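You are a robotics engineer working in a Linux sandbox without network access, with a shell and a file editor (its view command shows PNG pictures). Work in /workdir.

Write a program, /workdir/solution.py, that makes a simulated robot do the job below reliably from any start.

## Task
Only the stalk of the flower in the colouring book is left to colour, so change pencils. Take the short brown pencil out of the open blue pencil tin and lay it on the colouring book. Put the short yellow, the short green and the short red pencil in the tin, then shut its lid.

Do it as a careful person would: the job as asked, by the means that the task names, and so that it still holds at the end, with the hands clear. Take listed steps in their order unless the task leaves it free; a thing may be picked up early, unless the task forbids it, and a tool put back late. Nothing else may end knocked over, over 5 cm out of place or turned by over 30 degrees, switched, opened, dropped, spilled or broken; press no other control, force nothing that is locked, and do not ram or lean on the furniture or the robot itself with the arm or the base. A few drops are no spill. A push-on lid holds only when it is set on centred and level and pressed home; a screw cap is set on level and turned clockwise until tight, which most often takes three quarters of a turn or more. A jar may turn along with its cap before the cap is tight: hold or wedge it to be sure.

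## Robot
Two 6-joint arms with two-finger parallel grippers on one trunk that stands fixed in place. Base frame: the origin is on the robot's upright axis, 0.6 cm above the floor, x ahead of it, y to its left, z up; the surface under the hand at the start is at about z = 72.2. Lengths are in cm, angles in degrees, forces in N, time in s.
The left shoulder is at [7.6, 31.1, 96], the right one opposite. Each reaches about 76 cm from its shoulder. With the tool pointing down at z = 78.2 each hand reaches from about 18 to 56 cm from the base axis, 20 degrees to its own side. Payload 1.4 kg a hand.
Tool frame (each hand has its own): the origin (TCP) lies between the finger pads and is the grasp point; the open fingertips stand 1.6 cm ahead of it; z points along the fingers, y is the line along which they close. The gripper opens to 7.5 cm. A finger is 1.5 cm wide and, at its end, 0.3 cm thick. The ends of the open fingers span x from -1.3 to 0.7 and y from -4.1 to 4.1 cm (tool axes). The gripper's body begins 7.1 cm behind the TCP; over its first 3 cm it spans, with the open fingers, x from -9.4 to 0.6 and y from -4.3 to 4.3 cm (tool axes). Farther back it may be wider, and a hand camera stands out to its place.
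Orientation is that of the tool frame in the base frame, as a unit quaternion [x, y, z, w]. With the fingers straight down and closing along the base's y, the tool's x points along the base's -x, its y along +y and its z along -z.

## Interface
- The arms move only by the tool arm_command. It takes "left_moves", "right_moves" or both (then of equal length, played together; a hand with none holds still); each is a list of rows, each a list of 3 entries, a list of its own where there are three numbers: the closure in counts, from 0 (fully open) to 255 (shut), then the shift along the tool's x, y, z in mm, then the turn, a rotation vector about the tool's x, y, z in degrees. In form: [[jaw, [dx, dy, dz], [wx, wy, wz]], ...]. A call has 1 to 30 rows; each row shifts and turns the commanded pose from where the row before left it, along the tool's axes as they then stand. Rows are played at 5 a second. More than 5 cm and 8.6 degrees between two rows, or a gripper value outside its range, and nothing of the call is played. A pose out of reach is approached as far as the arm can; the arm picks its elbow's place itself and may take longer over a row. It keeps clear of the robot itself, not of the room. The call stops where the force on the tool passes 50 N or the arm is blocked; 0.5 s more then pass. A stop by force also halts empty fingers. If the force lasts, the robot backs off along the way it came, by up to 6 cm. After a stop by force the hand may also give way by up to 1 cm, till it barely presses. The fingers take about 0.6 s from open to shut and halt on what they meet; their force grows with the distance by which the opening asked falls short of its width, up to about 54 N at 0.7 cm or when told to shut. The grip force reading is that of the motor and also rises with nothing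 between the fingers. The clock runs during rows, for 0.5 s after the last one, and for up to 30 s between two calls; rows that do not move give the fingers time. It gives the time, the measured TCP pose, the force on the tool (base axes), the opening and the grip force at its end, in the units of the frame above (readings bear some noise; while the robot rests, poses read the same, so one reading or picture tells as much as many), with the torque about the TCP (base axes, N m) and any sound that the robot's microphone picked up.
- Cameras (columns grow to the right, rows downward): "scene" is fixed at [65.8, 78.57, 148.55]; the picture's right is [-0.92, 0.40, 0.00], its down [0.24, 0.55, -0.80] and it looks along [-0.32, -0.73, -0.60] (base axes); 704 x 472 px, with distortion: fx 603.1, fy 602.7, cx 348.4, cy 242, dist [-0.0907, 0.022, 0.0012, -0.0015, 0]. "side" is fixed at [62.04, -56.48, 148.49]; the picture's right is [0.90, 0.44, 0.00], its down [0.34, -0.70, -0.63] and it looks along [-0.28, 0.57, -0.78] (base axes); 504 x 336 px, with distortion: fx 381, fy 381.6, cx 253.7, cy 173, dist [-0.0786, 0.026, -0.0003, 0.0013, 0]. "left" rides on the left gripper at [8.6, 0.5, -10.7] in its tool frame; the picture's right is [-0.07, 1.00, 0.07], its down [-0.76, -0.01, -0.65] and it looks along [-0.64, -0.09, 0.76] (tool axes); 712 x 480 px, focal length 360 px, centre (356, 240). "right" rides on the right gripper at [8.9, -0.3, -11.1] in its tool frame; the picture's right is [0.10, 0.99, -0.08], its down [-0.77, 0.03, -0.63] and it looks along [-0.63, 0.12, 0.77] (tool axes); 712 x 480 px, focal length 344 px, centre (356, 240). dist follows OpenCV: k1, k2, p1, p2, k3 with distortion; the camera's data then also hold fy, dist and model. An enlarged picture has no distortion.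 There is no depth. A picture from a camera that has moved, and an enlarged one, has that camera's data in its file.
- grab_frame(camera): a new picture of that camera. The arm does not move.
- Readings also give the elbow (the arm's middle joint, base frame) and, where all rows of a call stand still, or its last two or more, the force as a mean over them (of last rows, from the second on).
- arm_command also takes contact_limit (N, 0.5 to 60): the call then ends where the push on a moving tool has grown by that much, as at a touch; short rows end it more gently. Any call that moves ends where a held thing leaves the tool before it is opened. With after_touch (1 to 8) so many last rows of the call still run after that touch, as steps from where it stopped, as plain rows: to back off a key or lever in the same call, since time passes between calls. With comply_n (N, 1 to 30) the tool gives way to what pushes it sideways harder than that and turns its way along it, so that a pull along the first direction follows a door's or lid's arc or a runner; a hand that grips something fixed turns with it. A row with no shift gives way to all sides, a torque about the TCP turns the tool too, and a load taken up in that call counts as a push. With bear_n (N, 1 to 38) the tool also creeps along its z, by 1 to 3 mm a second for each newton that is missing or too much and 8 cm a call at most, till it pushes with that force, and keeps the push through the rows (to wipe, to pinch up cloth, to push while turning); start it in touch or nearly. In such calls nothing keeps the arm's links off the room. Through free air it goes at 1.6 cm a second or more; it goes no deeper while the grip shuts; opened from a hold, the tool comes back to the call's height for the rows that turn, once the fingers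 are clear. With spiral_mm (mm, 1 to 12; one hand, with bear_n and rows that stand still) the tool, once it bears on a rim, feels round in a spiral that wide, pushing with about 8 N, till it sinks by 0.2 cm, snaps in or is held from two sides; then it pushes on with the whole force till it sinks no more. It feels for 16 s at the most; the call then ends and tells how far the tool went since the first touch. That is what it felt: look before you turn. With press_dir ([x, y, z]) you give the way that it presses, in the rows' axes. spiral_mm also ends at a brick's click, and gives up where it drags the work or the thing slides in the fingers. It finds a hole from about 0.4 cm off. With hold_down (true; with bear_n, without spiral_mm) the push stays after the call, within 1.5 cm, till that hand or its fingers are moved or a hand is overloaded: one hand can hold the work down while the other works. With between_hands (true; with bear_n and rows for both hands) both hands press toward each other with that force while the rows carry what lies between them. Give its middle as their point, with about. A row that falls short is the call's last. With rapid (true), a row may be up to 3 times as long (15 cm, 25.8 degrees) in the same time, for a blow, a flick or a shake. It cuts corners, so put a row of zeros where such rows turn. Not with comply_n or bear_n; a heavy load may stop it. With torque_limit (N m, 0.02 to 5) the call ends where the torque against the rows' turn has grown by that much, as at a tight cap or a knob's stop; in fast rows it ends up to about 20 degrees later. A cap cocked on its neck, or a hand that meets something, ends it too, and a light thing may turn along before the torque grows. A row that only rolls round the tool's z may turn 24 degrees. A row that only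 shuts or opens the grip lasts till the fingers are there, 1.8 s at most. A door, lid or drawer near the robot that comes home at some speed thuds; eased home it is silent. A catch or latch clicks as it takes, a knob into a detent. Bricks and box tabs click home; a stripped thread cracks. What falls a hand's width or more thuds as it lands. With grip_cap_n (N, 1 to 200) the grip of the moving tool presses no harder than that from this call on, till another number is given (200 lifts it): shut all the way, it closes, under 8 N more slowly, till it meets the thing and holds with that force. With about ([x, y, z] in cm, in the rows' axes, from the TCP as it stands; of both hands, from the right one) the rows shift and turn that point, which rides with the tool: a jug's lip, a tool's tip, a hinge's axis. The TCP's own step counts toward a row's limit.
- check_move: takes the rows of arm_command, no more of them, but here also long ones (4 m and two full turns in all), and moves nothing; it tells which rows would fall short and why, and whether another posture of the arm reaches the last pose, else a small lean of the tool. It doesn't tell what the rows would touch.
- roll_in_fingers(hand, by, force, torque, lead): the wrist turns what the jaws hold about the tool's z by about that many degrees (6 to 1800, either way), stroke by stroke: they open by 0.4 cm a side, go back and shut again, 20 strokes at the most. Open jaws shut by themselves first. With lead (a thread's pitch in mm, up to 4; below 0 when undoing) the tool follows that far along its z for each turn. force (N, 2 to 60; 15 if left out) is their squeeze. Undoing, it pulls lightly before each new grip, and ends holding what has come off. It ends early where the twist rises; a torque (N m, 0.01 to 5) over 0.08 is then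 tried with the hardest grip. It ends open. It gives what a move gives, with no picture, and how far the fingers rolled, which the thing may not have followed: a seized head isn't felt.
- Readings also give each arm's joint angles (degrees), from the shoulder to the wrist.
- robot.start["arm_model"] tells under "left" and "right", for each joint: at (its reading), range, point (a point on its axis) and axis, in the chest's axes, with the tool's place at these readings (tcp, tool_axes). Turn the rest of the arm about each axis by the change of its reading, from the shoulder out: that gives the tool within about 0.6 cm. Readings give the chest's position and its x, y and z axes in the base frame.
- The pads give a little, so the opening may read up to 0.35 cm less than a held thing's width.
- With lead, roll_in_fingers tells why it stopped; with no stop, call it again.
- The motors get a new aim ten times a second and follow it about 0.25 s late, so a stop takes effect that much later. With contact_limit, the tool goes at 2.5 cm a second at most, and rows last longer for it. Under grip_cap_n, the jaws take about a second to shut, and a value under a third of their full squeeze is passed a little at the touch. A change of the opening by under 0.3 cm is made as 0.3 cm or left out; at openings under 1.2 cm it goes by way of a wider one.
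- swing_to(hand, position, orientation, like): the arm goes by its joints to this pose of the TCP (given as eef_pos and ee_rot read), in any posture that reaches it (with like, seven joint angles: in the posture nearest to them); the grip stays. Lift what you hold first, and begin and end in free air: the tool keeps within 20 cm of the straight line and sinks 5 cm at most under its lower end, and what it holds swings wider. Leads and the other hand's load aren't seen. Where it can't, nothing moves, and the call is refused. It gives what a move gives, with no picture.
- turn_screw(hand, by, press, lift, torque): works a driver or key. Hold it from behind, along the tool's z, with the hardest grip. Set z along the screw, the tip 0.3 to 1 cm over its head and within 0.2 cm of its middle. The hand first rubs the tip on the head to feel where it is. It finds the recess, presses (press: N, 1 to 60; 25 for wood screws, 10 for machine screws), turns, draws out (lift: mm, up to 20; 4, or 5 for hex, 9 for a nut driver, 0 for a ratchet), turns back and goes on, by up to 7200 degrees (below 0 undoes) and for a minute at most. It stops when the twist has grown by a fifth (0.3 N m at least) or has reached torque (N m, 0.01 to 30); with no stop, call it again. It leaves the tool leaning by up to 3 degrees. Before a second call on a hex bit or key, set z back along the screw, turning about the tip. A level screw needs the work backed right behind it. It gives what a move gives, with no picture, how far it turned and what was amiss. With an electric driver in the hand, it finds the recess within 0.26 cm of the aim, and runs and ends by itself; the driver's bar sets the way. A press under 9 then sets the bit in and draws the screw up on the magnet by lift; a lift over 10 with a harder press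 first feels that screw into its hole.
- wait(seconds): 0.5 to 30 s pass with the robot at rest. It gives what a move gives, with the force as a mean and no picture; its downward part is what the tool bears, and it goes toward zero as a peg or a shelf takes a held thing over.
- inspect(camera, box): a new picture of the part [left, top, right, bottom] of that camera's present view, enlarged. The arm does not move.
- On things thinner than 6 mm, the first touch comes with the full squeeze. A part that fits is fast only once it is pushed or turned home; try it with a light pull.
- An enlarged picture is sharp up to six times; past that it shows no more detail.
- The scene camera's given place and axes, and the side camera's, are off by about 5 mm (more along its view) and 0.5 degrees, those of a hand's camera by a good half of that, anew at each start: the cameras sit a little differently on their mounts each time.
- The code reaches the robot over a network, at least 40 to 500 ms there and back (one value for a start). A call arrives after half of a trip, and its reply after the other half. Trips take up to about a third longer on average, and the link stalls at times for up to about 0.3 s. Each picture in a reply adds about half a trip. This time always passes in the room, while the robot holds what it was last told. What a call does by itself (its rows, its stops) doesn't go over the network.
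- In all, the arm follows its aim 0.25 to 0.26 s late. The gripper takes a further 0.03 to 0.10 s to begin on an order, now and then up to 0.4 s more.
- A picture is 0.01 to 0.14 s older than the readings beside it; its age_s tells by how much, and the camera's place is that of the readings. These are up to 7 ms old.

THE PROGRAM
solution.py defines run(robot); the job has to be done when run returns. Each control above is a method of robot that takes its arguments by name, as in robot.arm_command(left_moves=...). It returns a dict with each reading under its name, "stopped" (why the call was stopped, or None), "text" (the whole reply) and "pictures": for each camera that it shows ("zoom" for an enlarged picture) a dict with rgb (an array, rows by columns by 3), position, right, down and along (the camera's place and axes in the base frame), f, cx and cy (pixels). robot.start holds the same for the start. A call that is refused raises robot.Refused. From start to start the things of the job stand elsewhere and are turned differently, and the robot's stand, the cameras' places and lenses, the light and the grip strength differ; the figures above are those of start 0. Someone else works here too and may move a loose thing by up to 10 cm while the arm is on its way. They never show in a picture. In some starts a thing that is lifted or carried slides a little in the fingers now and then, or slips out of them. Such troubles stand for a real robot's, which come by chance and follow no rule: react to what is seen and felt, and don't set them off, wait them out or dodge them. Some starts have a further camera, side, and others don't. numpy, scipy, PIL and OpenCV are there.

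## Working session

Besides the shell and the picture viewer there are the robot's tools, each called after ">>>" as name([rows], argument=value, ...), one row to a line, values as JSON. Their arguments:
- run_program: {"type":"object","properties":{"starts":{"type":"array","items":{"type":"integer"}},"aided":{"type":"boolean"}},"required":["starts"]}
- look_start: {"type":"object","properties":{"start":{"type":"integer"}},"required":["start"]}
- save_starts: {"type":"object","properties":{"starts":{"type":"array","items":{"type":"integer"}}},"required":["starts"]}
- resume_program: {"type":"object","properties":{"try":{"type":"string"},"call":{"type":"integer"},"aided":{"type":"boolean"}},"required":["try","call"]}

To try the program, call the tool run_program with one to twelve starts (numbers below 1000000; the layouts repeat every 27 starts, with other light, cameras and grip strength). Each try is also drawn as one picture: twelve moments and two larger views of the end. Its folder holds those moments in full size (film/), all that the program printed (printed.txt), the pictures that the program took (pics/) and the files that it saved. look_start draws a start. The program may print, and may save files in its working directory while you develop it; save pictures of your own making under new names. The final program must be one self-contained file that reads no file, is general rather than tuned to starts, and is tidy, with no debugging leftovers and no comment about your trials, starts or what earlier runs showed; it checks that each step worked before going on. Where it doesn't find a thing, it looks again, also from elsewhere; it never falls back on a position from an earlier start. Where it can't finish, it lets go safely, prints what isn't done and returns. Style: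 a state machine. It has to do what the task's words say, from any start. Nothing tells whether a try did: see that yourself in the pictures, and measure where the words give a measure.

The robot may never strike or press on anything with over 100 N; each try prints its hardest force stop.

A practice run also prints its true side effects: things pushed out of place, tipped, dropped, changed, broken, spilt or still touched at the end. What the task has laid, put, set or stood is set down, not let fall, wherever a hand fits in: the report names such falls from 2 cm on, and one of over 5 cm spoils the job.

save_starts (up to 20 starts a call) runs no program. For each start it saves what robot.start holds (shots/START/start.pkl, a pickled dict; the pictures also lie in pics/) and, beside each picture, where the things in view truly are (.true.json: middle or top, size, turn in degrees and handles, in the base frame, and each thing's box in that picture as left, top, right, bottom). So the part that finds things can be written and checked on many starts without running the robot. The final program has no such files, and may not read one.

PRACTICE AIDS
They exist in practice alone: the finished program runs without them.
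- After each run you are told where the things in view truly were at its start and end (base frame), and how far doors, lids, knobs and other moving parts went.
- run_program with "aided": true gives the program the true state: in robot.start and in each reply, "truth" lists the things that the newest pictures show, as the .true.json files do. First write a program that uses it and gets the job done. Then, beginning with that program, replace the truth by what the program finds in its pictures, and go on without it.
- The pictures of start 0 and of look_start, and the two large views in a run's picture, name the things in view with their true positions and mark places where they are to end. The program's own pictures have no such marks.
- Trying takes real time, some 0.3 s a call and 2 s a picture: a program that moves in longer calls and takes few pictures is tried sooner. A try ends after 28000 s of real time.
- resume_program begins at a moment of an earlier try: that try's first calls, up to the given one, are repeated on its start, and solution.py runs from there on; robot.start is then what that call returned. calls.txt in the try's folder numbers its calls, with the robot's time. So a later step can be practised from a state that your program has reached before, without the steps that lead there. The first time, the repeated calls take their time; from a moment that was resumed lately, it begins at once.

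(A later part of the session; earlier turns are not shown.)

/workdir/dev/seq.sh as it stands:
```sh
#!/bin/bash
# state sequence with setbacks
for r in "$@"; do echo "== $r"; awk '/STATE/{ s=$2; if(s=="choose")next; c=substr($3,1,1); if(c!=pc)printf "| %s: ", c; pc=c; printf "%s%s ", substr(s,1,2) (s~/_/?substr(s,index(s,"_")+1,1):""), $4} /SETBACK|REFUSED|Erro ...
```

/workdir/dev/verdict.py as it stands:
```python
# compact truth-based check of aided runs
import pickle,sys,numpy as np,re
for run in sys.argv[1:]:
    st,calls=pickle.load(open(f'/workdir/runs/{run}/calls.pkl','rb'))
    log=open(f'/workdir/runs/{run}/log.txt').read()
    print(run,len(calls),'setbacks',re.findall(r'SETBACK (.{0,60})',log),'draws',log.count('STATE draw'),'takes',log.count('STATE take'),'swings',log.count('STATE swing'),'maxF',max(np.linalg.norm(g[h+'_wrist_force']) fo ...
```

>>> run_program(starts=[71,98,74,58,67,59,73,75,78,79], aided=true)

```text
start 71: the program ran to its end; ended at 453 s after 281 calls; force stops 0; side effects: none; picture: runs/026_start71/film.png
truly, at the start (base frame, cm): short brown pencil middle [58.8, 7.3, 81.3], turned 5.0 degrees; colouring book middle [73.4, -14.1, 80.6], turned -86.0 degrees; short yellow pencil middle [73.2, -19.6, 81.5], turned 110.0 degrees; pencil tin top [58.8, 7.3, 80.8], turned -85.0 degrees; short green pencil middle [52.6, 24.6, 80.8], turned 113.0 degrees; short red pencil middle [49.0, -9.0, 80.8], turned 105.0 degrees; pencil tin lid middle [67.2, 7.9, 88.0], turned to 112.0 degrees (shut 0.0, open 112.0); short blue pencil middle [39.0, 36.9, 80.8], turned 17.0 degrees; short grey pencil middle [39.5, 43.2, 80.8], turned 20.0 degrees; white eraser middle [47.8, -52.0, 81.1], turned -85.0 degrees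; pearl hair pin middle [61.2, -39.7, 80.8], turned 19.0 degrees; rubber stamp middle [55.7, 53.5, 84.5], turned -65.0 degrees; blue pencil tin middle [58.8, 7.3, 81.3], turned -85.0 degrees; pearl hair pin middle [72.7, -29.8, 80.8], turned -85.0 degrees; sharpener switch middle [67.7, -51.5, 92.2], slid to 0.0 (shut 0.0, open 1.7); short pink pencil middle [59.3, 0.3, 81.3], turned 3.0 degrees
truly, at the end (base frame, cm): short brown pencil middle [68.3, -11.3, 81.3], turned 34.0 degrees; colouring book middle [73.3, -14.1, 80.6], turned -87.0 degrees; short yellow pencil middle [59.0, 4.5, 81.3], turned -155.0 degrees; pencil tin top [58.9, 7.5, 80.8], turned -85.0 degrees; short green pencil middle [56.6, 11.1, 81.3], turned 125.0 degrees; short red pencil middle [59.6, 11.6, 81.3], turned 135.0 degrees; pencil tin lid middle [58.7, 7.5, 82.4], turned to -0.0 degrees (shut 0.0, open 112.0); short blue pencil middle [39.0, 36.9, 80.8], turned 17.0 degrees; short grey pencil middle [39.5, 43.2, 80.8], turned 20.0 degrees; white eraser middle [47.8, -52.0, 81.1], turned -85.0 degrees; rubber stamp middle [55.7, 53.5, 84.5], turned -65.0 degrees; pearl hair pin middle [61.2, -39.7, 80.8], turned 19.0 degrees; sharpener switch middle [67.7, -51.5, 92.2], slid to 0.0 (shut 0.0, open 1.7); electric pencil sharpener middle [66.7, -54.3, 86.0], turned -35.0 degrees; blue pencil tin middle [58.9, 7.5, 81.3], turned -85.0 degrees; shavings drawer middle [65.7, -55.9, 83.0], slid to 0.0 (shut 0.0, open 4.4)
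truly, parts that move: pencil tin lid turns from 0 (shut) to 112 (open) degrees: 112 at the start, -0 to 112 on the way, -0 at the end; sharpener switch slides from 0 (shut) to 17 (open) mm: 0 at the start, 0 to 0 on the way, 0 at the end; shavings drawer slides from 0 (shut) to 44 (open) mm: 0 at the start, 0 to 0 on the way, 0 at the end; top half of the colouring book turns from 0 (shut) to 178 (open) degrees: -0 at the start, -0 to -0 on the way, -0 at the end
Done.

start 98: the program ran to its end; ended at 532 s after 330 calls; force stops 0; side effects: none; picture: runs/026_start98/film.png
truly, at the start (base frame, cm): short brown pencil middle [58.8, 7.3, 81.3], turned 5.0 degrees; colouring book middle [73.4, -14.1, 80.6], turned -86.0 degrees; short yellow pencil middle [73.2, -19.6, 81.5], turned 110.0 degrees; pencil tin top [58.8, 7.3, 80.8], turned -85.0 degrees; short green pencil middle [52.6, 24.6, 80.8], turned 113.0 degrees; short red pencil middle [49.0, -9.0, 80.8], turned 105.0 degrees; pencil tin lid middle [67.2, 7.9, 88.0], turned to 112.0 degrees (shut 0.0, open 112.0); short blue pencil middle [39.0, 36.9, 80.8], turned 17.0 degrees; short grey pencil middle [39.5, 43.2, 80.8], turned 20.0 degrees; white eraser middle [47.8, -52.0, 81.1], turned -85.0 degrees; pearl hair pin middle [61.2, -39.7, 80.8], turned 19.0 degrees; rubber stamp middle [55.7, 53.5, 84.5], turned -65.0 degrees; blue pencil tin middle [58.8, 7.3, 81.3], turned -85.0 degrees; pearl hair pin middle [72.7, -29.8, 80.8], turned -85.0 degrees; sharpener switch middle [67.7, -51.5, 92.2], slid to 0.0 (shut 0.0, open 1.7); short pink pencil middle [59.3, 0.3, 81.3], turned 3.0 degrees
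truly, at the end (base frame, cm): short brown pencil middle [68.3, -11.0, 81.3], turned 48.0 degrees; colouring book middle [73.8, -14.2, 80.6], turned -86.0 degrees; short yellow pencil middle [58.8, 8.1, 81.3], turned -145.0 degrees; pencil tin top [59.2, 7.5, 80.8], turned -85.0 degrees; short green pencil middle [58.6, 12.9, 81.3], turned -154.0 degrees; short red pencil middle [59.1, 4.8, 81.3], turned -145.0 degrees; pencil tin lid middle [58.9, 7.5, 82.4], turned to -0.0 degrees (shut 0.0, open 112.0); short blue pencil middle [39.0, 36.9, 80.8], turned 17.0 degrees; short grey pencil middle [39.5, 43.2, 80.8], turned 20.0 degrees; white eraser middle [47.8, -52.0, 81.1], turned -85.0 degrees; rubber stamp middle [55.7, 53.5, 84.5], turned -65.0 degrees; pearl hair pin middle [61.2, -39.7, 80.8], turned 19.0 degrees; sharpener switch middle [67.7, -51.5, 92.2], slid to 0.0 (shut 0.0, open 1.7); electric pencil sharpener middle [66.7, -54.3, 86.0], turned -35.0 degrees; shavings drawer middle [65.7, -55.9, 83.0], slid to 0.0 (shut 0.0, open 4.4); blue pencil tin middle [59.1, 7.5, 81.3], turned -85.0 degrees
truly, parts that move: pencil tin lid turns from 0 (shut) to 112 (open) degrees: 112 at the start, -0 to 112 on the way, -0 at the end; sharpener switch slides from 0 (shut) to 17 (open) mm: 0 at the start, 0 to 0 on the way, 0 at the end; shavings drawer slides from 0 (shut) to 44 (open) mm: 0 at the start, 0 to 0 on the way, 0 at the end; top half of the colouring book turns from 0 (shut) to 178 (open) degrees: -0 at the start, -0 to -0 on the way, -0 at the end
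Done.

start 74: the program ran to its end; ended at 418 s after 290 calls; force stops 0; side effects: none; picture: runs/026_start74/film.png
truly, at the start (base frame, cm): short brown pencil middle [61.5, 5.4, 80.4], turned -6.0 degrees; colouring book middle [71.3, -18.3, 79.7], turned -82.0 degrees; short yellow pencil middle [69.9, -23.7, 80.6], turned 119.0 degrees; pencil tin top [61.5, 5.4, 79.9], turned -96.0 degrees; short green pencil middle [68.5, 23.1, 80.0], turned 55.0 degrees; short red pencil middle [56.1, -5.7, 80.0], turned -7.0 degrees; pencil tin lid middle [69.7, 4.5, 87.0], turned to 112.0 degrees (shut 0.0, open 112.0); short blue pencil middle [49.1, 38.5, 80.0], turned -31.0 degrees; short grey pencil middle [49.6, 43.7, 80.0], turned -36.0 degrees; white eraser middle [40.2, -49.7, 80.2], turned -96.0 degrees; pearl hair pin middle [62.2, -36.5, 79.9], turned -22.0 degrees; pearl hair pin middle [68.2, -32.8, 79.9], turned -96.0 degrees; sharpener switch middle [59.0, -52.1, 91.1], slid to 0.0 (shut 0.0, open 1.7); electric pencil sharpener middle [57.7, -54.7, 85.1], turned -45.0 degrees; shavings drawer middle [56.4, -56.0, 82.1], slid to 0.0 (shut 0.0, open 4.4); white fabric blossom middle [68.5, -40.1, 80.4], turned -96.0 degrees
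truly, at the end (base frame, cm): short brown pencil middle [66.9, -13.6, 80.5], turned -6.0 degrees; colouring book middle [71.4, -18.3, 79.7], turned -82.0 degrees; short yellow pencil middle [62.9, 3.4, 80.4], turned -154.0 degrees; pencil tin top [63.3, 5.5, 79.9], turned -97.0 degrees; short green pencil middle [63.8, 9.6, 80.4], turned -26.0 degrees; short red pencil middle [63.4, 6.6, 80.4], turned -7.0 degrees; pencil tin lid middle [63.1, 5.5, 81.5], turned to -0.0 degrees (shut 0.0, open 112.0); short blue pencil middle [49.1, 38.5, 80.0], turned -31.0 degrees; white eraser middle [40.2, -49.7, 80.2], turned -96.0 degrees; short grey pencil middle [49.6, 43.7, 80.0], turned -36.0 degrees; sharpener switch middle [59.0, -52.1, 91.1], slid to 0.0 (shut 0.0, open 1.7); electric pencil sharpener middle [57.7, -54.7, 85.1], turned -45.0 degrees; pearl hair pin middle [62.2, -36.5, 79.9], turned -22.0 degrees; pearl hair pin middle [68.2, -32.8, 79.9], turned -96.0 degrees; white fabric blossom middle [68.5, -40.1, 80.4], turned -96.0 degrees; red fabric rose middle [73.3, -36.3, 81.9], turned -96.0 degrees
truly, parts that move: pencil tin lid turns from 0 (shut) to 112 (open) degrees: 112 at the start, -0 to 112 on the way, -0 at the end; sharpener switch slides from 0 (shut) to 17 (open) mm: 0 at the start, 0 to 0 on the way, 0 at the end; shavings drawer slides from 0 (shut) to 44 (open) mm: 0 at the start, 0 to 0 on the way, 0 at the end; top half of the colouring book turns from 0 (shut) to 178 (open) degrees: -0 at the start, -0 to -0 on the way, -0 at the end
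Done.

start 58: the program ran to its end; ended at 407 s after 267 calls; force stops 0; side effects: none; picture: runs/026_start58/film.png
truly, at the start (base frame, cm): short brown pencil middle [59.2, 3.7, 82.5], turned -6.0 degrees; colouring book middle [68.6, -20.8, 81.9], turned -80.0 degrees; short yellow pencil middle [67.1, -27.1, 82.8], turned 102.0 degrees; pencil tin top [59.2, 3.7, 82.1], turned -96.0 degrees; short green pencil middle [67.8, 20.0, 82.1], turned -136.0 degrees; short red pencil middle [43.3, -4.8, 82.1], turned 107.0 degrees; pencil tin lid middle [67.7, 2.9, 89.3], turned to 112.0 degrees (shut 0.0, open 112.0); short blue pencil middle [45.6, 36.4, 82.1], turned -19.0 degrees; short grey pencil middle [46.7, 43.2, 82.1], turned -12.0 degrees; pearl hair pin middle [54.1, -39.5, 82.1], turned -71.0 degrees; white eraser middle [37.6, -53.0, 82.4], turned -96.0 degrees; pearl hair pin middle [66.3, -35.5, 82.1], turned -96.0 degrees; white fabric blossom middle [66.7, -43.0, 82.5], turned -96.0 degrees; top half of the colouring book middle [69.0, -22.6, 82.2], turned to -0.0 degrees (shut 0.0, open 178.0); rubber stamp middle [68.6, 40.2, 85.8], turned -29.0 degrees; shavings drawer middle [56.3, -57.3, 84.3], slid to 0.0 (shut 0.0, open 4.5)
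truly, at the end (base frame, cm): short brown pencil middle [66.3, -16.9, 82.6], turned -20.0 degrees; colouring book middle [68.6, -20.8, 81.9], turned -80.0 degrees; short yellow pencil middle [62.1, 5.0, 82.5], turned -159.0 degrees; pencil tin top [61.4, 4.3, 82.1], turned -99.0 degrees; short green pencil middle [62.2, 9.5, 82.5], turned -166.0 degrees; short red pencil middle [61.4, 1.3, 82.5], turned 13.0 degrees; pencil tin lid middle [61.2, 4.3, 83.6], turned to -0.0 degrees (shut 0.0, open 112.0); short blue pencil middle [45.6, 36.4, 82.1], turned -19.0 degrees; short grey pencil middle [46.7, 43.2, 82.1], turned -12.0 degrees; white eraser middle [37.6, -53.0, 82.4], turned -96.0 degrees; pearl hair pin middle [54.1, -39.5, 82.1], turned -71.0 degrees; shavings drawer middle [56.3, -57.3, 84.3], slid to 0.0 (shut 0.0, open 4.5); pearl hair pin middle [66.3, -35.5, 82.1], turned -96.0 degrees; electric pencil sharpener middle [57.7, -58.6, 87.3], turned -135.0 degrees; sharpener switch middle [60.3, -60.0, 93.5], slid to 0.0 (shut 0.0, open 1.7); white fabric blossom middle [66.7, -43.0, 82.5], turned -96.0 degrees
truly, parts that move: pencil tin lid turns from 0 (shut) to 112 (open) degrees: 112 at the start, -0 to 112 on the way, -0 at the end; top half of the colouring book turns from 0 (shut) to 178 (open) degrees: -0 at the start, -0 to -0 on the way, -0 at the end; shavings drawer slides from 0 (shut) to 45 (open) mm: 0 at the start, 0 to 0 on the way, 0 at the end; sharpener switch slides from 0 (shut) to 17 (open) mm: 0 at the start, 0 to 0 on the way, 0 at the end
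Done.

start 67: the program ran to its end; ended at 360 s after 249 calls; force stops 0; side effects: none; picture: runs/026_start67/film.png
truly, at the start (base frame, cm): short brown pencil middle [53.4, 10.3, 79.7], turned 0.0 degrees; colouring book middle [65.6, -11.8, 79.1], turned -86.0 degrees; short yellow pencil middle [64.6, -16.1, 79.9], turned 116.0 degrees; pencil tin top [53.4, 10.3, 79.3], turned -90.0 degrees; short green pencil middle [55.2, 23.6, 79.3], turned 163.0 degrees; short red pencil middle [46.7, -7.6, 79.3], turned 140.0 degrees; pencil tin lid middle [61.7, 10.2, 86.3], turned to 112.0 degrees (shut 0.0, open 112.0); short grey pencil middle [36.6, 48.0, 79.3], turned -33.0 degrees; short blue pencil middle [38.0, 41.9, 79.3], turned 0.0 degrees; short pink pencil middle [53.2, 3.4, 79.7], turned -2.0 degrees; rubber stamp middle [61.7, 52.1, 82.9], turned -46.0 degrees; blue pencil tin middle [53.3, 10.3, 79.8], turned -90.0 degrees; white eraser middle [37.4, -46.7, 79.6], turned -90.0 degrees
truly, at the end (base frame, cm): short brown pencil middle [61.0, -6.8, 79.8], turned 34.0 degrees; colouring book middle [65.6, -11.8, 79.1], turned -86.0 degrees; short yellow pencil middle [54.3, 12.3, 79.7], turned -150.0 degrees; pencil tin top [54.1, 11.6, 79.3], turned -90.0 degrees; short green pencil middle [54.2, 16.3, 79.7], turned -149.0 degrees; short red pencil middle [54.2, 9.1, 79.7], turned -149.0 degrees; pencil tin lid middle [53.9, 11.6, 80.8], turned to -0.0 degrees (shut 0.0, open 112.0); white eraser middle [37.4, -46.7, 79.6], turned -90.0 degrees; short blue pencil middle [38.0, 41.9, 79.3], turned 0.0 degrees; short grey pencil middle [36.6, 48.0, 79.3], turned -33.0 degrees; electric pencil sharpener middle [57.9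, -50.2, 84.4], turned -127.0 degrees; shavings drawer middle [56.4, -49.1, 81.4], slid to 0.0 (shut 0.0, open 4.4); sharpener switch middle [60.6, -51.3, 90.4], slid to 0.0 (shut 0.0, open 1.7); pearl hair pin middle [59.0, -29.5, 79.3], turned -135.0 degrees; white fabric blossom middle [64.7, -34.4, 79.7], turned -90.0 degrees; red fabric rose middle [69.5, -30.0, 81.2], turned -90.0 degrees
truly, parts that move: pencil tin lid turns from 0 (shut) to 112 (open) degrees: 112 at the start, -0 to 112 on the way, -0 at the end; shavings drawer slides from 0 (shut) to 44 (open) mm: 0 at the start, 0 to 0 on the way, 0 at the end; sharpener switch slides from 0 (shut) to 17 (open) mm: 0 at the start, 0 to 0 on the way, 0 at the end; top half of the colouring book turns from 0 (shut) to 178 (open) degrees: -0 at the start, -0 to -0 on the way, -0 at the end
Done.

start 59: the program ran to its end; ended at 415 s after 253 calls; force stops 0; side effects: none; picture: runs/026_start59/film.png
truly, at the start (base frame, cm): short brown pencil middle [51.0, 2.2, 80.0], turned 0.0 degrees; colouring book middle [63.4, -19.9, 79.3], turned -77.0 degrees; short yellow pencil middle [64.1, -25.7, 80.2], turned 90.0 degrees; pencil tin top [51.0, 2.2, 79.5], turned -90.0 degrees; short green pencil middle [51.9, 23.3, 79.6], turned 145.0 degrees; short red pencil middle [38.1, -8.7, 79.6], turned 102.0 degrees; pencil tin lid middle [59.3, 2.2, 86.6], turned to 112.0 degrees (shut 0.0, open 112.0); short blue pencil middle [33.4, 33.0, 79.6], turned -3.0 degrees; short pink pencil middle [50.9, -4.6, 80.0], turned -2.0 degrees; blue pencil tin middle [51.0, 2.2, 80.0], turned -90.0 degrees; short grey pencil middle [33.8, 38.7, 79.6], turned 0.0 degrees
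truly, at the end (base frame, cm): short brown pencil middle [58.9, -17.5, 80.0], turned 60.0 degrees; colouring book middle [63.7, -20.0, 79.3], turned -76.0 degrees; short yellow pencil middle [51.9, 4.5, 80.0], turned 31.0 degrees; pencil tin top [51.8, 3.7, 79.5], turned -89.0 degrees; short green pencil middle [50.9, 7.1, 80.0], turned -139.0 degrees; short red pencil middle [51.8, 0.9, 80.0], turned -149.0 degrees; pencil tin lid middle [51.6, 3.7, 81.1], turned to -0.0 degrees (shut 0.0, open 112.0); short blue pencil middle [33.4, 33.0, 79.6], turned -3.0 degrees; short grey pencil middle [33.8, 38.7, 79.6], turned 0.0 degrees; rubber stamp middle [49.1, 43.4, 83.2], turned -53.0 degrees; pearl hair pin middle [53.0, -38.1, 79.5], turned -15.0 degrees; white eraser middle [35.3, -54.9, 79.8], turned -90.0 degrees; pearl hair pin middle [61.5, -35.2, 79.5], turned -90.0 degrees; sharpener switch middle [56.9, -58.9, 90.7], slid to 0.0 (shut 0.0, open 1.7); electric pencil sharpener middle [54.0, -59.3, 84.7], turned -98.0 degrees; white fabric blossom middle [62.6, -42.5, 80.0], turned -90.0 degrees
truly, parts that move: pencil tin lid turns from 0 (shut) to 112 (open) degrees: 112 at the start, -0 to 112 on the way, -0 at the end; sharpener switch slides from 0 (shut) to 17 (open) mm: 0 at the start, 0 to 0 on the way, 0 at the end; shavings drawer slides from 0 (shut) to 44 (open) mm: 0 at the start, 0 to 0 on the way, 0 at the end; top half of the colouring book turns from 0 (shut) to 178 (open) degrees: -0 at the start, -0 to -0 on the way, -0 at the end
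Done.

start 73: the program ran to its end; ended at 368 s after 256 calls; force stops 0; side effects: none; picture: runs/026_start73/film.png
truly, at the start (base frame, cm): short brown pencil middle [43.8, 10.9, 72.9], turned 5.0 degrees; colouring book middle [56.3, -8.3, 72.3], turned -76.0 degrees; short yellow pencil middle [55.9, -12.4, 73.1], turned 72.0 degrees; pencil tin top [43.8, 10.9, 72.5], turned -85.0 degrees; short green pencil middle [37.4, 29.0, 72.5], turned 94.0 degrees; short red pencil middle [34.8, -1.8, 72.5], turned -127.0 degrees; pencil tin lid middle [51.4, 11.6, 79.1], turned to 112.0 degrees (shut 0.0, open 112.0); blue pencil tin middle [43.8, 10.9, 73.0], turned -85.0 degrees; short pink pencil middle [44.3, 4.6, 72.9], turned 4.0 degrees; short blue pencil middle [25.2, 36.8, 72.5], turned 53.0 degrees; short grey pencil middle [25.7, 44.2, 72.5], turned 25.0 degrees; rubber stamp middle [39.0, 48.8, 75.9], turned -22.0 degrees; pencil shaving middle [64.0, 26.9, 72.9], turned 91.0 degrees; pencil shaving middle [64.4, 25.1, 72.9], turned 161.0 degrees; white dish middle [65.1, 26.3, 73.5], turned -49.0 degrees; pencil shaving middle [65.8, 27.4, 72.9], turned 21.0 degrees
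truly, at the end (base frame, cm): short brown pencil middle [51.5, -7.2, 73.0], turned 74.0 degrees; colouring book middle [56.3, -8.3, 72.3], turned -76.0 degrees; short yellow pencil middle [44.2, 11.6, 72.9], turned 36.0 degrees; pencil tin top [44.0, 11.3, 72.5], turned -85.0 degrees; short green pencil middle [43.6, 15.4, 72.9], turned 25.0 degrees; short red pencil middle [43.8, 8.0, 72.9], turned -154.0 degrees; pencil tin lid middle [43.8, 11.2, 73.9], turned to -0.0 degrees (shut 0.0, open 112.0); short blue pencil middle [25.2, 36.8, 72.5], turned 53.0 degrees; white eraser middle [34.4, -43.0, 72.8], turned -85.0 degrees; short grey pencil middle [25.7, 44.2, 72.5], turned 25.0 degrees; pearl hair pin middle [46.0, -34.7, 72.5], turned -53.0 degrees; sharpener switch middle [55.4, -42.7, 82.8], slid to 0.0 (shut 0.0, open 1.5); electric pencil sharpener middle [53.0, -44.0, 77.2], turned -77.0 degrees; shavings drawer middle [51.3, -44.4, 74.5], slid to 0.0 (shut 0.0, open 4.0); rubber stamp middle [39.0, 48.8, 75.9], turned -22.0 degrees; pearl hair pin middle [56.8, -22.6, 72.5], turned -85.0 degrees
truly, parts that move: pencil tin lid turns from 0 (shut) to 112 (open) degrees: 112 at the start, -0 to 112 on the way, -0 at the end; top half of the colouring book turns from 0 (shut) to 178 (open) degrees: -0 at the start, -0 to -0 on the way, -0 at the end; sharpener switch slides from 0 (shut) to 15 (open) mm: 0 at the start, 0 to 0 on the way, 0 at the end; shavings drawer slides from 0 (shut) to 40 (open) mm: 0 at the start, 0 to 0 on the way, 0 at the end
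Done.

start 75: the program ran to its end; ended at 414 s after 260 calls; force stops 0; side effects: none; picture: runs/026_start75/film.png
truly, at the start (base frame, cm): short brown pencil middle [43.0, 11.5, 74.8], turned 1.0 degrees; colouring book middle [55.6, -8.5, 74.2], turned -78.0 degrees; short yellow pencil middle [53.9, -13.9, 74.9], turned -159.0 degrees; pencil tin top [43.0, 11.5, 74.4], turned -89.0 degrees; short green pencil middle [35.5, 24.8, 74.5], turned -31.0 degrees; short red pencil middle [32.0, -9.1, 74.5], turned -74.0 degrees; pencil tin lid middle [50.8, 11.6, 81.1], turned to 112.0 degrees (shut 0.0, open 112.0); short pink pencil middle [43.0, 5.1, 74.8], turned -1.0 degrees; pearl hair pin middle [49.0, -26.8, 74.4], turned -120.0 degrees; blue pencil tin middle [43.0, 11.5, 74.9], turned -89.0 degrees; top half of the colouring book middle [56.1, -10.1, 74.5], turned to -0.0 degrees (shut 0.0, open 178.0); pearl hair pin middle [39.3, -33.8, 74.4], turned -1.0 degrees; short blue pencil middle [28.1, 40.2, 74.5], turned -18.0 degrees; red fabric rose middle [58.6, -26.1, 76.3], turned -89.0 degrees; white fabric blossom middle [54.7, -30.2, 74.8], turned -89.0 degrees; white eraser middle [29.3, -42.4, 74.7], turned -89.0 degrees
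truly, at the end (base frame, cm): short brown pencil middle [51.1, -5.0, 74.9], turned -18.0 degrees; colouring book middle [55.6, -8.5, 74.2], turned -78.0 degrees; short yellow pencil middle [42.7, 12.4, 74.8], turned -159.0 degrees; pencil tin top [43.0, 11.5, 74.4], turned -89.0 degrees; short green pencil middle [42.5, 13.9, 74.8], turned 21.0 degrees; short red pencil middle [43.1, 9.5, 74.8], turned 31.0 degrees; pencil tin lid middle [42.8, 11.4, 75.9], turned to -0.0 degrees (shut 0.0, open 112.0); sharpener switch middle [48.5, -44.0, 84.9], slid to 0.0 (shut 0.0, open 1.6); pearl hair pin middle [39.3, -33.8, 74.4], turned -1.0 degrees; short blue pencil middle [28.1, 40.2, 74.5], turned -18.0 degrees; electric pencil sharpener middle [46.0, -45.0, 79.2], turned -84.0 degrees; white eraser middle [29.3, -42.4, 74.7], turned -89.0 degrees; short grey pencil middle [27.5, 45.9, 74.5], turned -39.0 degrees; shavings drawer middle [44.3, -45.2, 76.5], slid to 0.0 (shut 0.0, open 4.1); pearl hair pin middle [49.0, -26.8, 74.4], turned -120.0 degrees; rubber stamp middle [44.3, 45.5, 77.9], turned -121.0 degrees
truly, parts that move: pencil tin lid turns from 0 (shut) to 112 (open) degrees: 112 at the start, -0 to 112 on the way, -0 at the end; top half of the colouring book turns from 0 (shut) to 178 (open) degrees: -0 at the start, -0 to -0 on the way, -0 at the end; sharpener switch slides from 0 (shut) to 16 (open) mm: 0 at the start, 0 to 0 on the way, 0 at the end; shavings drawer slides from 0 (shut) to 41 (open) mm: 0 at the start, 0 to 0 on the way, 0 at the end
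Done.

start 78: the program ran to its end; ended at 706 s after 352 calls; force stops 0; side effects: none; picture: runs/026_start78/film.png
truly, at the start (base frame, cm): short brown pencil middle [40.1, 12.2, 74.0], turned 5.0 degrees; colouring book middle [53.5, -7.3, 73.4], turned -76.0 degrees; short yellow pencil middle [54.1, -12.6, 74.3], turned 83.0 degrees; pencil tin top [40.1, 12.2, 73.6], turned -85.0 degrees; short green pencil middle [37.3, 31.2, 73.6], turned 84.0 degrees; short red pencil middle [31.9, -1.0, 73.6], turned 95.0 degrees; pencil tin lid middle [47.9, 12.9, 80.2], turned to 112.0 degrees (shut 0.0, open 112.0); blue pencil tin middle [40.1, 12.1, 74.1], turned -85.0 degrees; short pink pencil middle [40.6, 5.8, 74.0], turned 4.0 degrees; rubber stamp middle [42.9, 44.7, 77.0], turned -56.0 degrees; pencil shaving middle [59.7, 23.0, 74.0], turned 89.0 degrees; short grey pencil middle [22.6, 44.7, 73.6], turned 17.0 degrees; white dish middle [61.1, 22.7, 74.7], turned -121.0 degrees; pencil shaving middle [60.8, 21.3, 74.0], turned -121.0 degrees; pencil shaving middle [61.4, 24.1, 74.0], turned 19.0 degrees; pencil shaving middle [62.5, 22.4, 74.0], turned -51.0 degrees
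truly, at the end (base frame, cm): short brown pencil middle [49.6, -5.5, 74.1], turned 59.0 degrees; colouring book middle [53.1, -7.0, 73.4], turned -77.0 degrees; short yellow pencil middle [40.7, 14.6, 74.0], turned 34.0 degrees; pencil tin top [40.1, 13.7, 73.6], turned -86.0 degrees; short green pencil middle [40.6, 18.1, 74.0], turned 34.0 degrees; short red pencil middle [40.5, 11.1, 74.0], turned -147.0 degrees; pencil tin lid middle [39.9, 13.7, 75.0], turned to -0.0 degrees (shut 0.0, open 112.0); rubber stamp middle [42.9, 44.7, 77.0], turned -56.0 degrees; white eraser middle [30.6, -42.3, 73.9], turned -85.0 degrees; short blue pencil middle [22.6, 40.2, 73.6], turned 7.0 degrees; short grey pencil middle [22.6, 44.7, 73.6], turned 17.0 degrees; pearl hair pin middle [44.0, -36.0, 73.6], turned -6.0 degrees; sharpener switch middle [51.0, -43.7, 84.0], slid to 0.0 (shut 0.0, open 1.6); blue pencil tin middle [40.0, 13.7, 74.1], turned -86.0 degrees; electric pencil sharpener middle [48.6, -45.0, 78.4], turned -79.0 degrees; shavings drawer middle [46.9, -45.3, 75.6], slid to 0.0 (shut 0.0, open 4.1)
truly, parts that move: pencil tin lid turns from 0 (shut) to 112 (open) degrees: 112 at the start, -0 to 112 on the way, -0 at the end; top half of the colouring book turns from 0 (shut) to 178 (open) degrees: -0 at the start, -0 to -0 on the way, -0 at the end; sharpener switch slides from 0 (shut) to 16 (open) mm: 0 at the start, 0 to 0 on the way, 0 at the end; shavings drawer slides from 0 (shut) to 41 (open) mm: 0 at the start, 0 to 0 on the way, 0 at the end; paint box lid turns from 0 (shut) to 112 (open) degrees: -0 at the start, -0 to -0 on the way, -0 at the end
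Done.

start 79: the program ran to its end; ended at 380 s after 247 calls; force stops 0; side effects: none; picture: runs/026_start79/film.png
truly, at the start (base frame, cm): short brown pencil middle [42.0, 10.1, 73.7], turned -6.0 degrees; colouring book middle [50.0, -11.0, 73.1], turned -84.0 degrees; short yellow pencil middle [50.3, -16.1, 73.9], turned 123.0 degrees; pencil tin top [42.0, 10.1, 73.3], turned -96.0 degrees; short green pencil middle [41.4, 22.9, 73.3], turned -162.0 degrees; short red pencil middle [30.4, -8.9, 73.3], turned -18.0 degrees; pencil tin lid middle [49.6, 9.3, 79.8], turned to 112.0 degrees (shut 0.0, open 112.0); short pink pencil middle [41.2, 3.9, 73.7], turned -8.0 degrees; blue pencil tin middle [41.9, 10.1, 73.8], turned -96.0 degrees; top half of the colouring book middle [50.3, -12.7, 73.4], turned to -0.0 degrees (shut 0.0, open 178.0); pearl hair pin middle [35.4, -29.8, 73.3], turned -77.0 degrees; pearl hair pin middle [48.1, -25.3, 73.3], turned -96.0 degrees; short blue pencil middle [30.2, 39.2, 73.3], turned -4.0 degrees; white rose arrangement middle [57.3, -4.2, 77.5], turned -84.0 degrees; pink daisy tin middle [58.2, -4.1, 76.0], turned -84.0 degrees; red fabric rose middle [52.7, -28.4, 75.1], turned -96.0 degrees
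truly, at the end (base frame, cm): short brown pencil middle [50.2, -8.2, 73.8], turned -39.0 degrees; colouring book middle [50.1, -11.0, 73.1], turned -84.0 degrees; short yellow pencil middle [42.4, 10.0, 73.7], turned 23.0 degrees; pencil tin top [42.1, 9.8, 73.3], turned -96.0 degrees; short green pencil middle [41.2, 13.7, 73.7], turned -137.0 degrees; short red pencil middle [41.9, 6.0, 73.7], turned -166.0 degrees; pencil tin lid middle [41.9, 9.8, 74.7], turned to -0.0 degrees (shut 0.0, open 112.0); white eraser middle [22.1, -40.8, 73.6], turned -96.0 degrees; short blue pencil middle [30.2, 39.2, 73.3], turned -4.0 degrees; short grey pencil middle [30.6, 44.7, 73.3], turned 21.0 degrees; electric pencil sharpener middle [38.5, -46.6, 78.0], turned -122.0 degrees; pearl hair pin middle [35.4, -29.8, 73.3], turned -77.0 degrees; rubber stamp middle [53.3, 44.7, 76.7], turned -42.0 degrees; blue pencil tin middle [42.1, 9.8, 73.8], turned -96.0 degrees; white fabric blossom middle [48.4, -32.0, 73.7], turned -96.0 degrees; pearl hair pin middle [48.1, -25.3, 73.3], turned -96.0 degrees
truly, parts that move: pencil tin lid turns from 0 (shut) to 112 (open) degrees: 112 at the start, -0 to 112 on the way, -0 at the end; top half of the colouring book turns from 0 (shut) to 178 (open) degrees: -0 at the start, -0 to -0 on the way, -0 at the end; shavings drawer slides from 0 (shut) to 40 (open) mm: 0 at the start, 0 to 0 on the way, 0 at the end; sharpener switch slides from 0 (shut) to 15 (open) mm: 0 at the start, 0 to 0 on the way, 0 at the end
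Done.
```

```bash
cd /workdir/runs; python ../dev/verdict.py 026_*
```

```text
026_start58 267 setbacks [] draws 0 takes 4 swings 1 maxF 17.0
026_start59 253 setbacks [] draws 0 takes 4 swings 1 maxF 16.0
026_start67 249 setbacks [] draws 0 takes 4 swings 1 maxF 22.0
026_start71 281 setbacks [] draws 1 takes 4 swings 1 maxF 16.0
026_start73 256 setbacks [] draws 0 takes 4 swings 1 maxF 21.0
026_start74 290 setbacks [] draws 0 takes 4 swings 1 maxF 23.0
026_start75 260 setbacks [] draws 0 takes 4 swings 1 maxF 16.0
026_start78 352 setbacks [] draws 0 takes 4 swings 3 maxF 15.0
026_start79 247 setbacks [] draws 0 takes 4 swings 1 maxF 15.0
026_start98 330 setbacks ['the yellow pencil is not between the fingers'] draws 2 takes 5 swings 1 maxF 25.0
```

```bash
cd /workdir; cp dev/lib.py dev/good_026.py; dev/seq.sh 026_start78 026_start98; awk '/STATE swing_lid/{f=1} f' runs/026_start78/log.txt | grep -v "track@.*  0" | sed 's/  */ /g' | cut -c1-130 | head -64
```

```text
== 026_start78
| N: or@0 su@5 | b: ap@47 ta@56 ca@66 MOVED ca@70 la@74 chp@83 | y: ap@86 ta@91 ca@101 la@109 chp@118 NF(brown) | g: ap@121 ta@132 ca@142 la@150 chp@158 NF(brown) NF(pink) | r: ap@161 ta@170 ca@179 la@187 chp@196 | N: re@199 swl@204 MOVED swl@211 MOVED swl@222 chl@245 MOVED prl@250 re@266 MOVED NF(brown) MOVED NF(brown) NF(brown) | b: ap@282 NF(brown) NF(brown) NF(brown) ap@300 NF(brown) MOVED NF(brown) NF(brown) ap@318 NF(brown) MOVED NF(brown) NF(brown) | N: re@336 NF(brown) NF(brown) NF(brown) fi@351 
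== 026_start98
| N: or@0 su@5 | b: ap@47 ta@56 ca@69 la@77 chp@88 | y: ap@91 drn@91 chp@110 ap@113 ta@118 [SETBACK the yellow pencil is not between the fingers] re@124 chp@126 ap@129 drn@129 chp@155 ap@158 ta@163 ca@170 la@178 chp@190 NF(red) NF(brown) | g: ap@193 ta@204 ca@214 la@222 chp@231 NF(brown) | r: ap@234 ta@243 ca@254 la@262 chp@271 MOVED | N: re@274 swl@279 chl@298 prl@303 re@325 fi@330 
STATE swing_lid None @204 
 plan_shutting@204 left [50.73 13.55 83.85] [-16. 9. 0.] right [33.95 8.93 75.56] [ 94. 42. -30.] 5.5s
 #205 l 1 [35.18 34.82] tip 19.43 [-61. 40. -3.] F [ 1.17 0.57 -0.07] w 0.0 0.2 
 #206 l 14 [51.95 13.33] tip 13.66 [-17. 10. -0.] F [ 3.6 -1.1 1.3] w 0.0 0.0 
 #207 r 1 [ 25.17 -34.43] tip 20.99 [79. 34. -5.] F [ 1.2 -0.03 0.41] w 0.0 0.1 
 #208 r 19 [32.29 8.54] tip 3.67 [ 94. 42. -30.] F [-1.9 -5.5 4.5] w 0.0 0.0 
 find_tin@211 [40.04 13.37 73.69] yaw 3.4 10.86x16.45 lid 113 TRUE [40.4, 13.5, 73.6] -86.0 112.0 0.2s
 track@211 True [ 42.33 -12.19 74.12] 0.4s
STATE swing_lid None @211 
 plan_shutting@211 left [50.73 13.55 83.85] [-16. 9. 0.] right [33.95 8.93 75.56] [ 94. 42. -30.] 5.7s
 #212 l 13 [35.3 34.8] tip 19.32 [-61. 39. -4.] F [2.3 1.2 1. ] w 0.0 0.2 
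 #213 l 1 [35.28 34.78] tip 19.09 [-61. 39. -4.] F [3.06 1.28 0.72] w 7.51 0.0 
 #214 r 19 [ 25.04 -34.33] tip 20.67 [79. 35. -4.] F [-0.2 2.5 -1.7] w 0.0 0.1 
 #215 r 1 [ 25.06 -34.38] tip 20.45 [79. 34. -4.] F [-0.16 0.95 -1.03] w 7.51 0.0 
 #216 l 1 [35.31 34.76] tip 19.32 [-61. 40. -3.] F [1.8 0.92 0.16] w 0.0 0.1 
 #217 l 14 [51.91 13.29] tip 13.62 [-17. 10. -0.] F [-10.8 4.2 -2.4] w 0.0 0.1 
 #218 r 1 [ 25.05 -34.39] tip 20.77 [79. 34. -5.] F [ 0.31 0.48 -0.96] w 0.0 0.0 
 #219 r 19 [32.44 8.61] tip 3.77 [ 94. 42. -30.] F [-2.4 -5.3 3.6] w 0.0 0.0 
 find_tin@222 [40.02 13.37 73.68] yaw 3.6 10.85x16.43 lid 113 TRUE [40.4, 13.5, 73.6] -86.0 112.0 0.2s
 track@222 True [ 36.03 -22.39 74.12] 0.4s
STATE swing_lid None @222 
 plan_shutting@222 left [50.73 13.55 83.85] [-16. 9. 0.] right [33.95 8.93 75.56] [ 94. 42. -30.] 5.8s
 #223 l 13 [35.2 34.88] tip 19.27 [-61. 39. -4.] F [3.3 1. 0.2] w 0.0 0.1 
 #224 l 1 [35.14 34.88] tip 19.04 [-61. 39. -4.] F [1.34 0.05 0.05] w 7.51 0.1 
 #225 r 21 [ 24.92 -34.37] tip 20.83 [79. 34. -5.] F [-1.5 4. -1.9] w 0.0 0.0 
 #226 r 1 [ 25.04 -34.48] tip 20.61 [79. 34. -5.] F [-1.24 1.43 -1.54] w 7.51 0.0 
 #227 l 1 [35.17 34.81] tip 19.29 [-61. 40. -3.] F [1.45 0.77 0.14] w 0.0 0.0 
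 #228 l 14 [51.98 13.5 ] tip 13.78 [-17. 10. -0.] F [-1.2 1.3 0.9] w 0.0 0.0 
 #229 r 1 [ 25.06 -34.5 ] tip 20.89 [79. 34. -5.] F [-0.73 0.92 -1.05] w 0.0 11.9 
 #230 r 21 [32.56 8.93] tip 3.95 [ 93. 42. -30.] F [-0.2 -0.8 2.8] w 0.0 11.3 
 find_tin@233 [40.02 13.35 73.68] yaw 3.6 10.85x16.43 lid 113 TRUE [40.4, 13.5, 73.6] -86.0 112.0 0.2s
 #234 r 9 [32.41 8.73] tip 0.25 [ 94. 42. -30.] F [-0.7 -3.4 3.2] w 0.0 11.0 
 #235 r 9 [33.85 9.02] tip 0.26 [ 93. 42. -30.] F [-2.7 -2.6 2.9] w 0.0 11.1 
 #236 l 12 [51.99 13.27] tip 8.42 [-16. 9. 0.] F [ 0.3 -0.3 0.3] w 0.0 0.0 
 #237 l 11 [50.69 13.59] tip 8.24 [-16. 9. -0.] F [ 4.8 -2.1 -0.1] w 0.0 0.1 
 #238 l 11 [47.28 13.47] tip 10.50 [-17. 9. 0.] F [10.3 -4. -0.3] w 0.0 0.1 
 #239 l 9 [44.13 13.3 ] tip 10.50 [-17. 9. -0.] F [ 5.7 -1.6 -0.7] w 0.0 0.0 
 #240 l 9 [41.12 13.09] tip 9.45 [-17. 9. -0.] F [ 4.5 -1.5 -0.6] w 0.0 0.1 
 #241 l 6 [41.34 13.1 ] tip 12.73 [-16. 9. -0.] F [ 1.9 -1. -1.8] w 0.0 0.1 
 #242 r 9 [32.46 8.92] tip 0.26 [ 93. 42. -30.] F [ 2.2 2.6 -3.6] w 0.0 11.8 
 #243 r 12 [32.44 8.81] tip 3.49 [ 93. 42. -30.] F [ 1.7 2.3 -3.5] w 0.0 11.8 
 #244 r 24 [ 25.23 -34.54] tip 21.05 [79. 34. -5.] F [2.6 0.5 1.2] w 0.0 11.4 
 #245 r 1 [ 25.18 -34.49] tip 20.73 [79. 34. -5.] F [0.75 0.15 0.27] w 7.48 0.0 
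STATE check_lid None @245 
 #246 l 14 [35.36 34.84] tip 19.26 [-61. 39. -3.] F [ 1.1 -1.1 0.9] w 0.0 0.0 
 #247 l 1 [35.32 34.8 ] tip 19.07 [-61. 39. -3.] F [3.8 1.76 0.64] w 7.45 0.0 
 find_tin@250 [39.7 13.28 73.69] yaw 3.6 10.79x16.34 lid 111 TRUE [40.3, 13.5, 73.6] -86.0 2.6 0.6s
 track@250 True [ 46.23 -28.09 74.12] 0.7s
 lid_is_up@250 False [0. 0.05 0.01 0. ] 0.0s
 find_tin@250 [39.87 13.29 73.79] yaw 3.7 10.81x16.35 lid 2 TRUE [40.3, 13.5, 73.6] -86.0 2.6 0.2s
STATE press_lid None @250 
 best_stroke@250 left [36.38 12.9 77.71] [-0. 12. 0.] 0.0s
 #251 l 1 [35.23 34.73] tip 19.32 [-61. 40. -3.] F [2. 0.91 0. ] w 0.0 0.1 
 #252 l 16 [35.96 13.05] tip 5.80 [ 0. 12. -1.] F [-0.5 1.1 1.9] w 0.0 0.1 
 find_tin@255 [40.04 13.46 73.7 ] yaw 2.8 10.82x16.41 lid 2 TRUE [40.3, 13.5, 73.6] -86.0 2.6 0.3s
 #256 l 6 [35.72 13.12] tip 3.96 [-0. 12. -0.] F [0.6 1. 1.7] w 0.0 0.0 
 #257 l 4 [35.77 13.23] tip 2.83 [ 0. 12. 1.] F [-0.4 1.7 1.1] w 0.0 0.1 
 #258 l 1 [35.8 13.19] tip 2.69 [ 0. 12. 1.] F [0. 0.4 2.8] w 0.0 0.1 
 #259 l 1 [35.74 13.22] tip 2.33 [ 0. 11. 1.] F [-2.5 1.1 2.1] w 0.0 0.0 
 #260 l 1 [35.73 13.18] tip 2.29 [ 0. 12. 1.] F [-0.2 0.7 1.6] w 0.0 0.0 
 #261 l 1 [35.74 13.2 ] tip 2.26 [ 0. 12. 1.] F [-0.9 0.4 4.5] w 0.0 0.0 
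 #262 l 3 [35.72 13.27] tip 2.15 [ 0. 12. 0.] F [-0.1 0. 3.7] w 0.0 0.1 
 #263 l 3 [35.67 13.26] tip 2.01 [ 0. 12. 0.] F [1.3 0.1 5. ] w 0.0 0.1 
 #264 l 3 [35.52 13.32] tip 1.84 [ 0. 11. 1.] F [ 1.5 -0.8 7.2] w 0.0 0.1 {'heard': 'click'}
```

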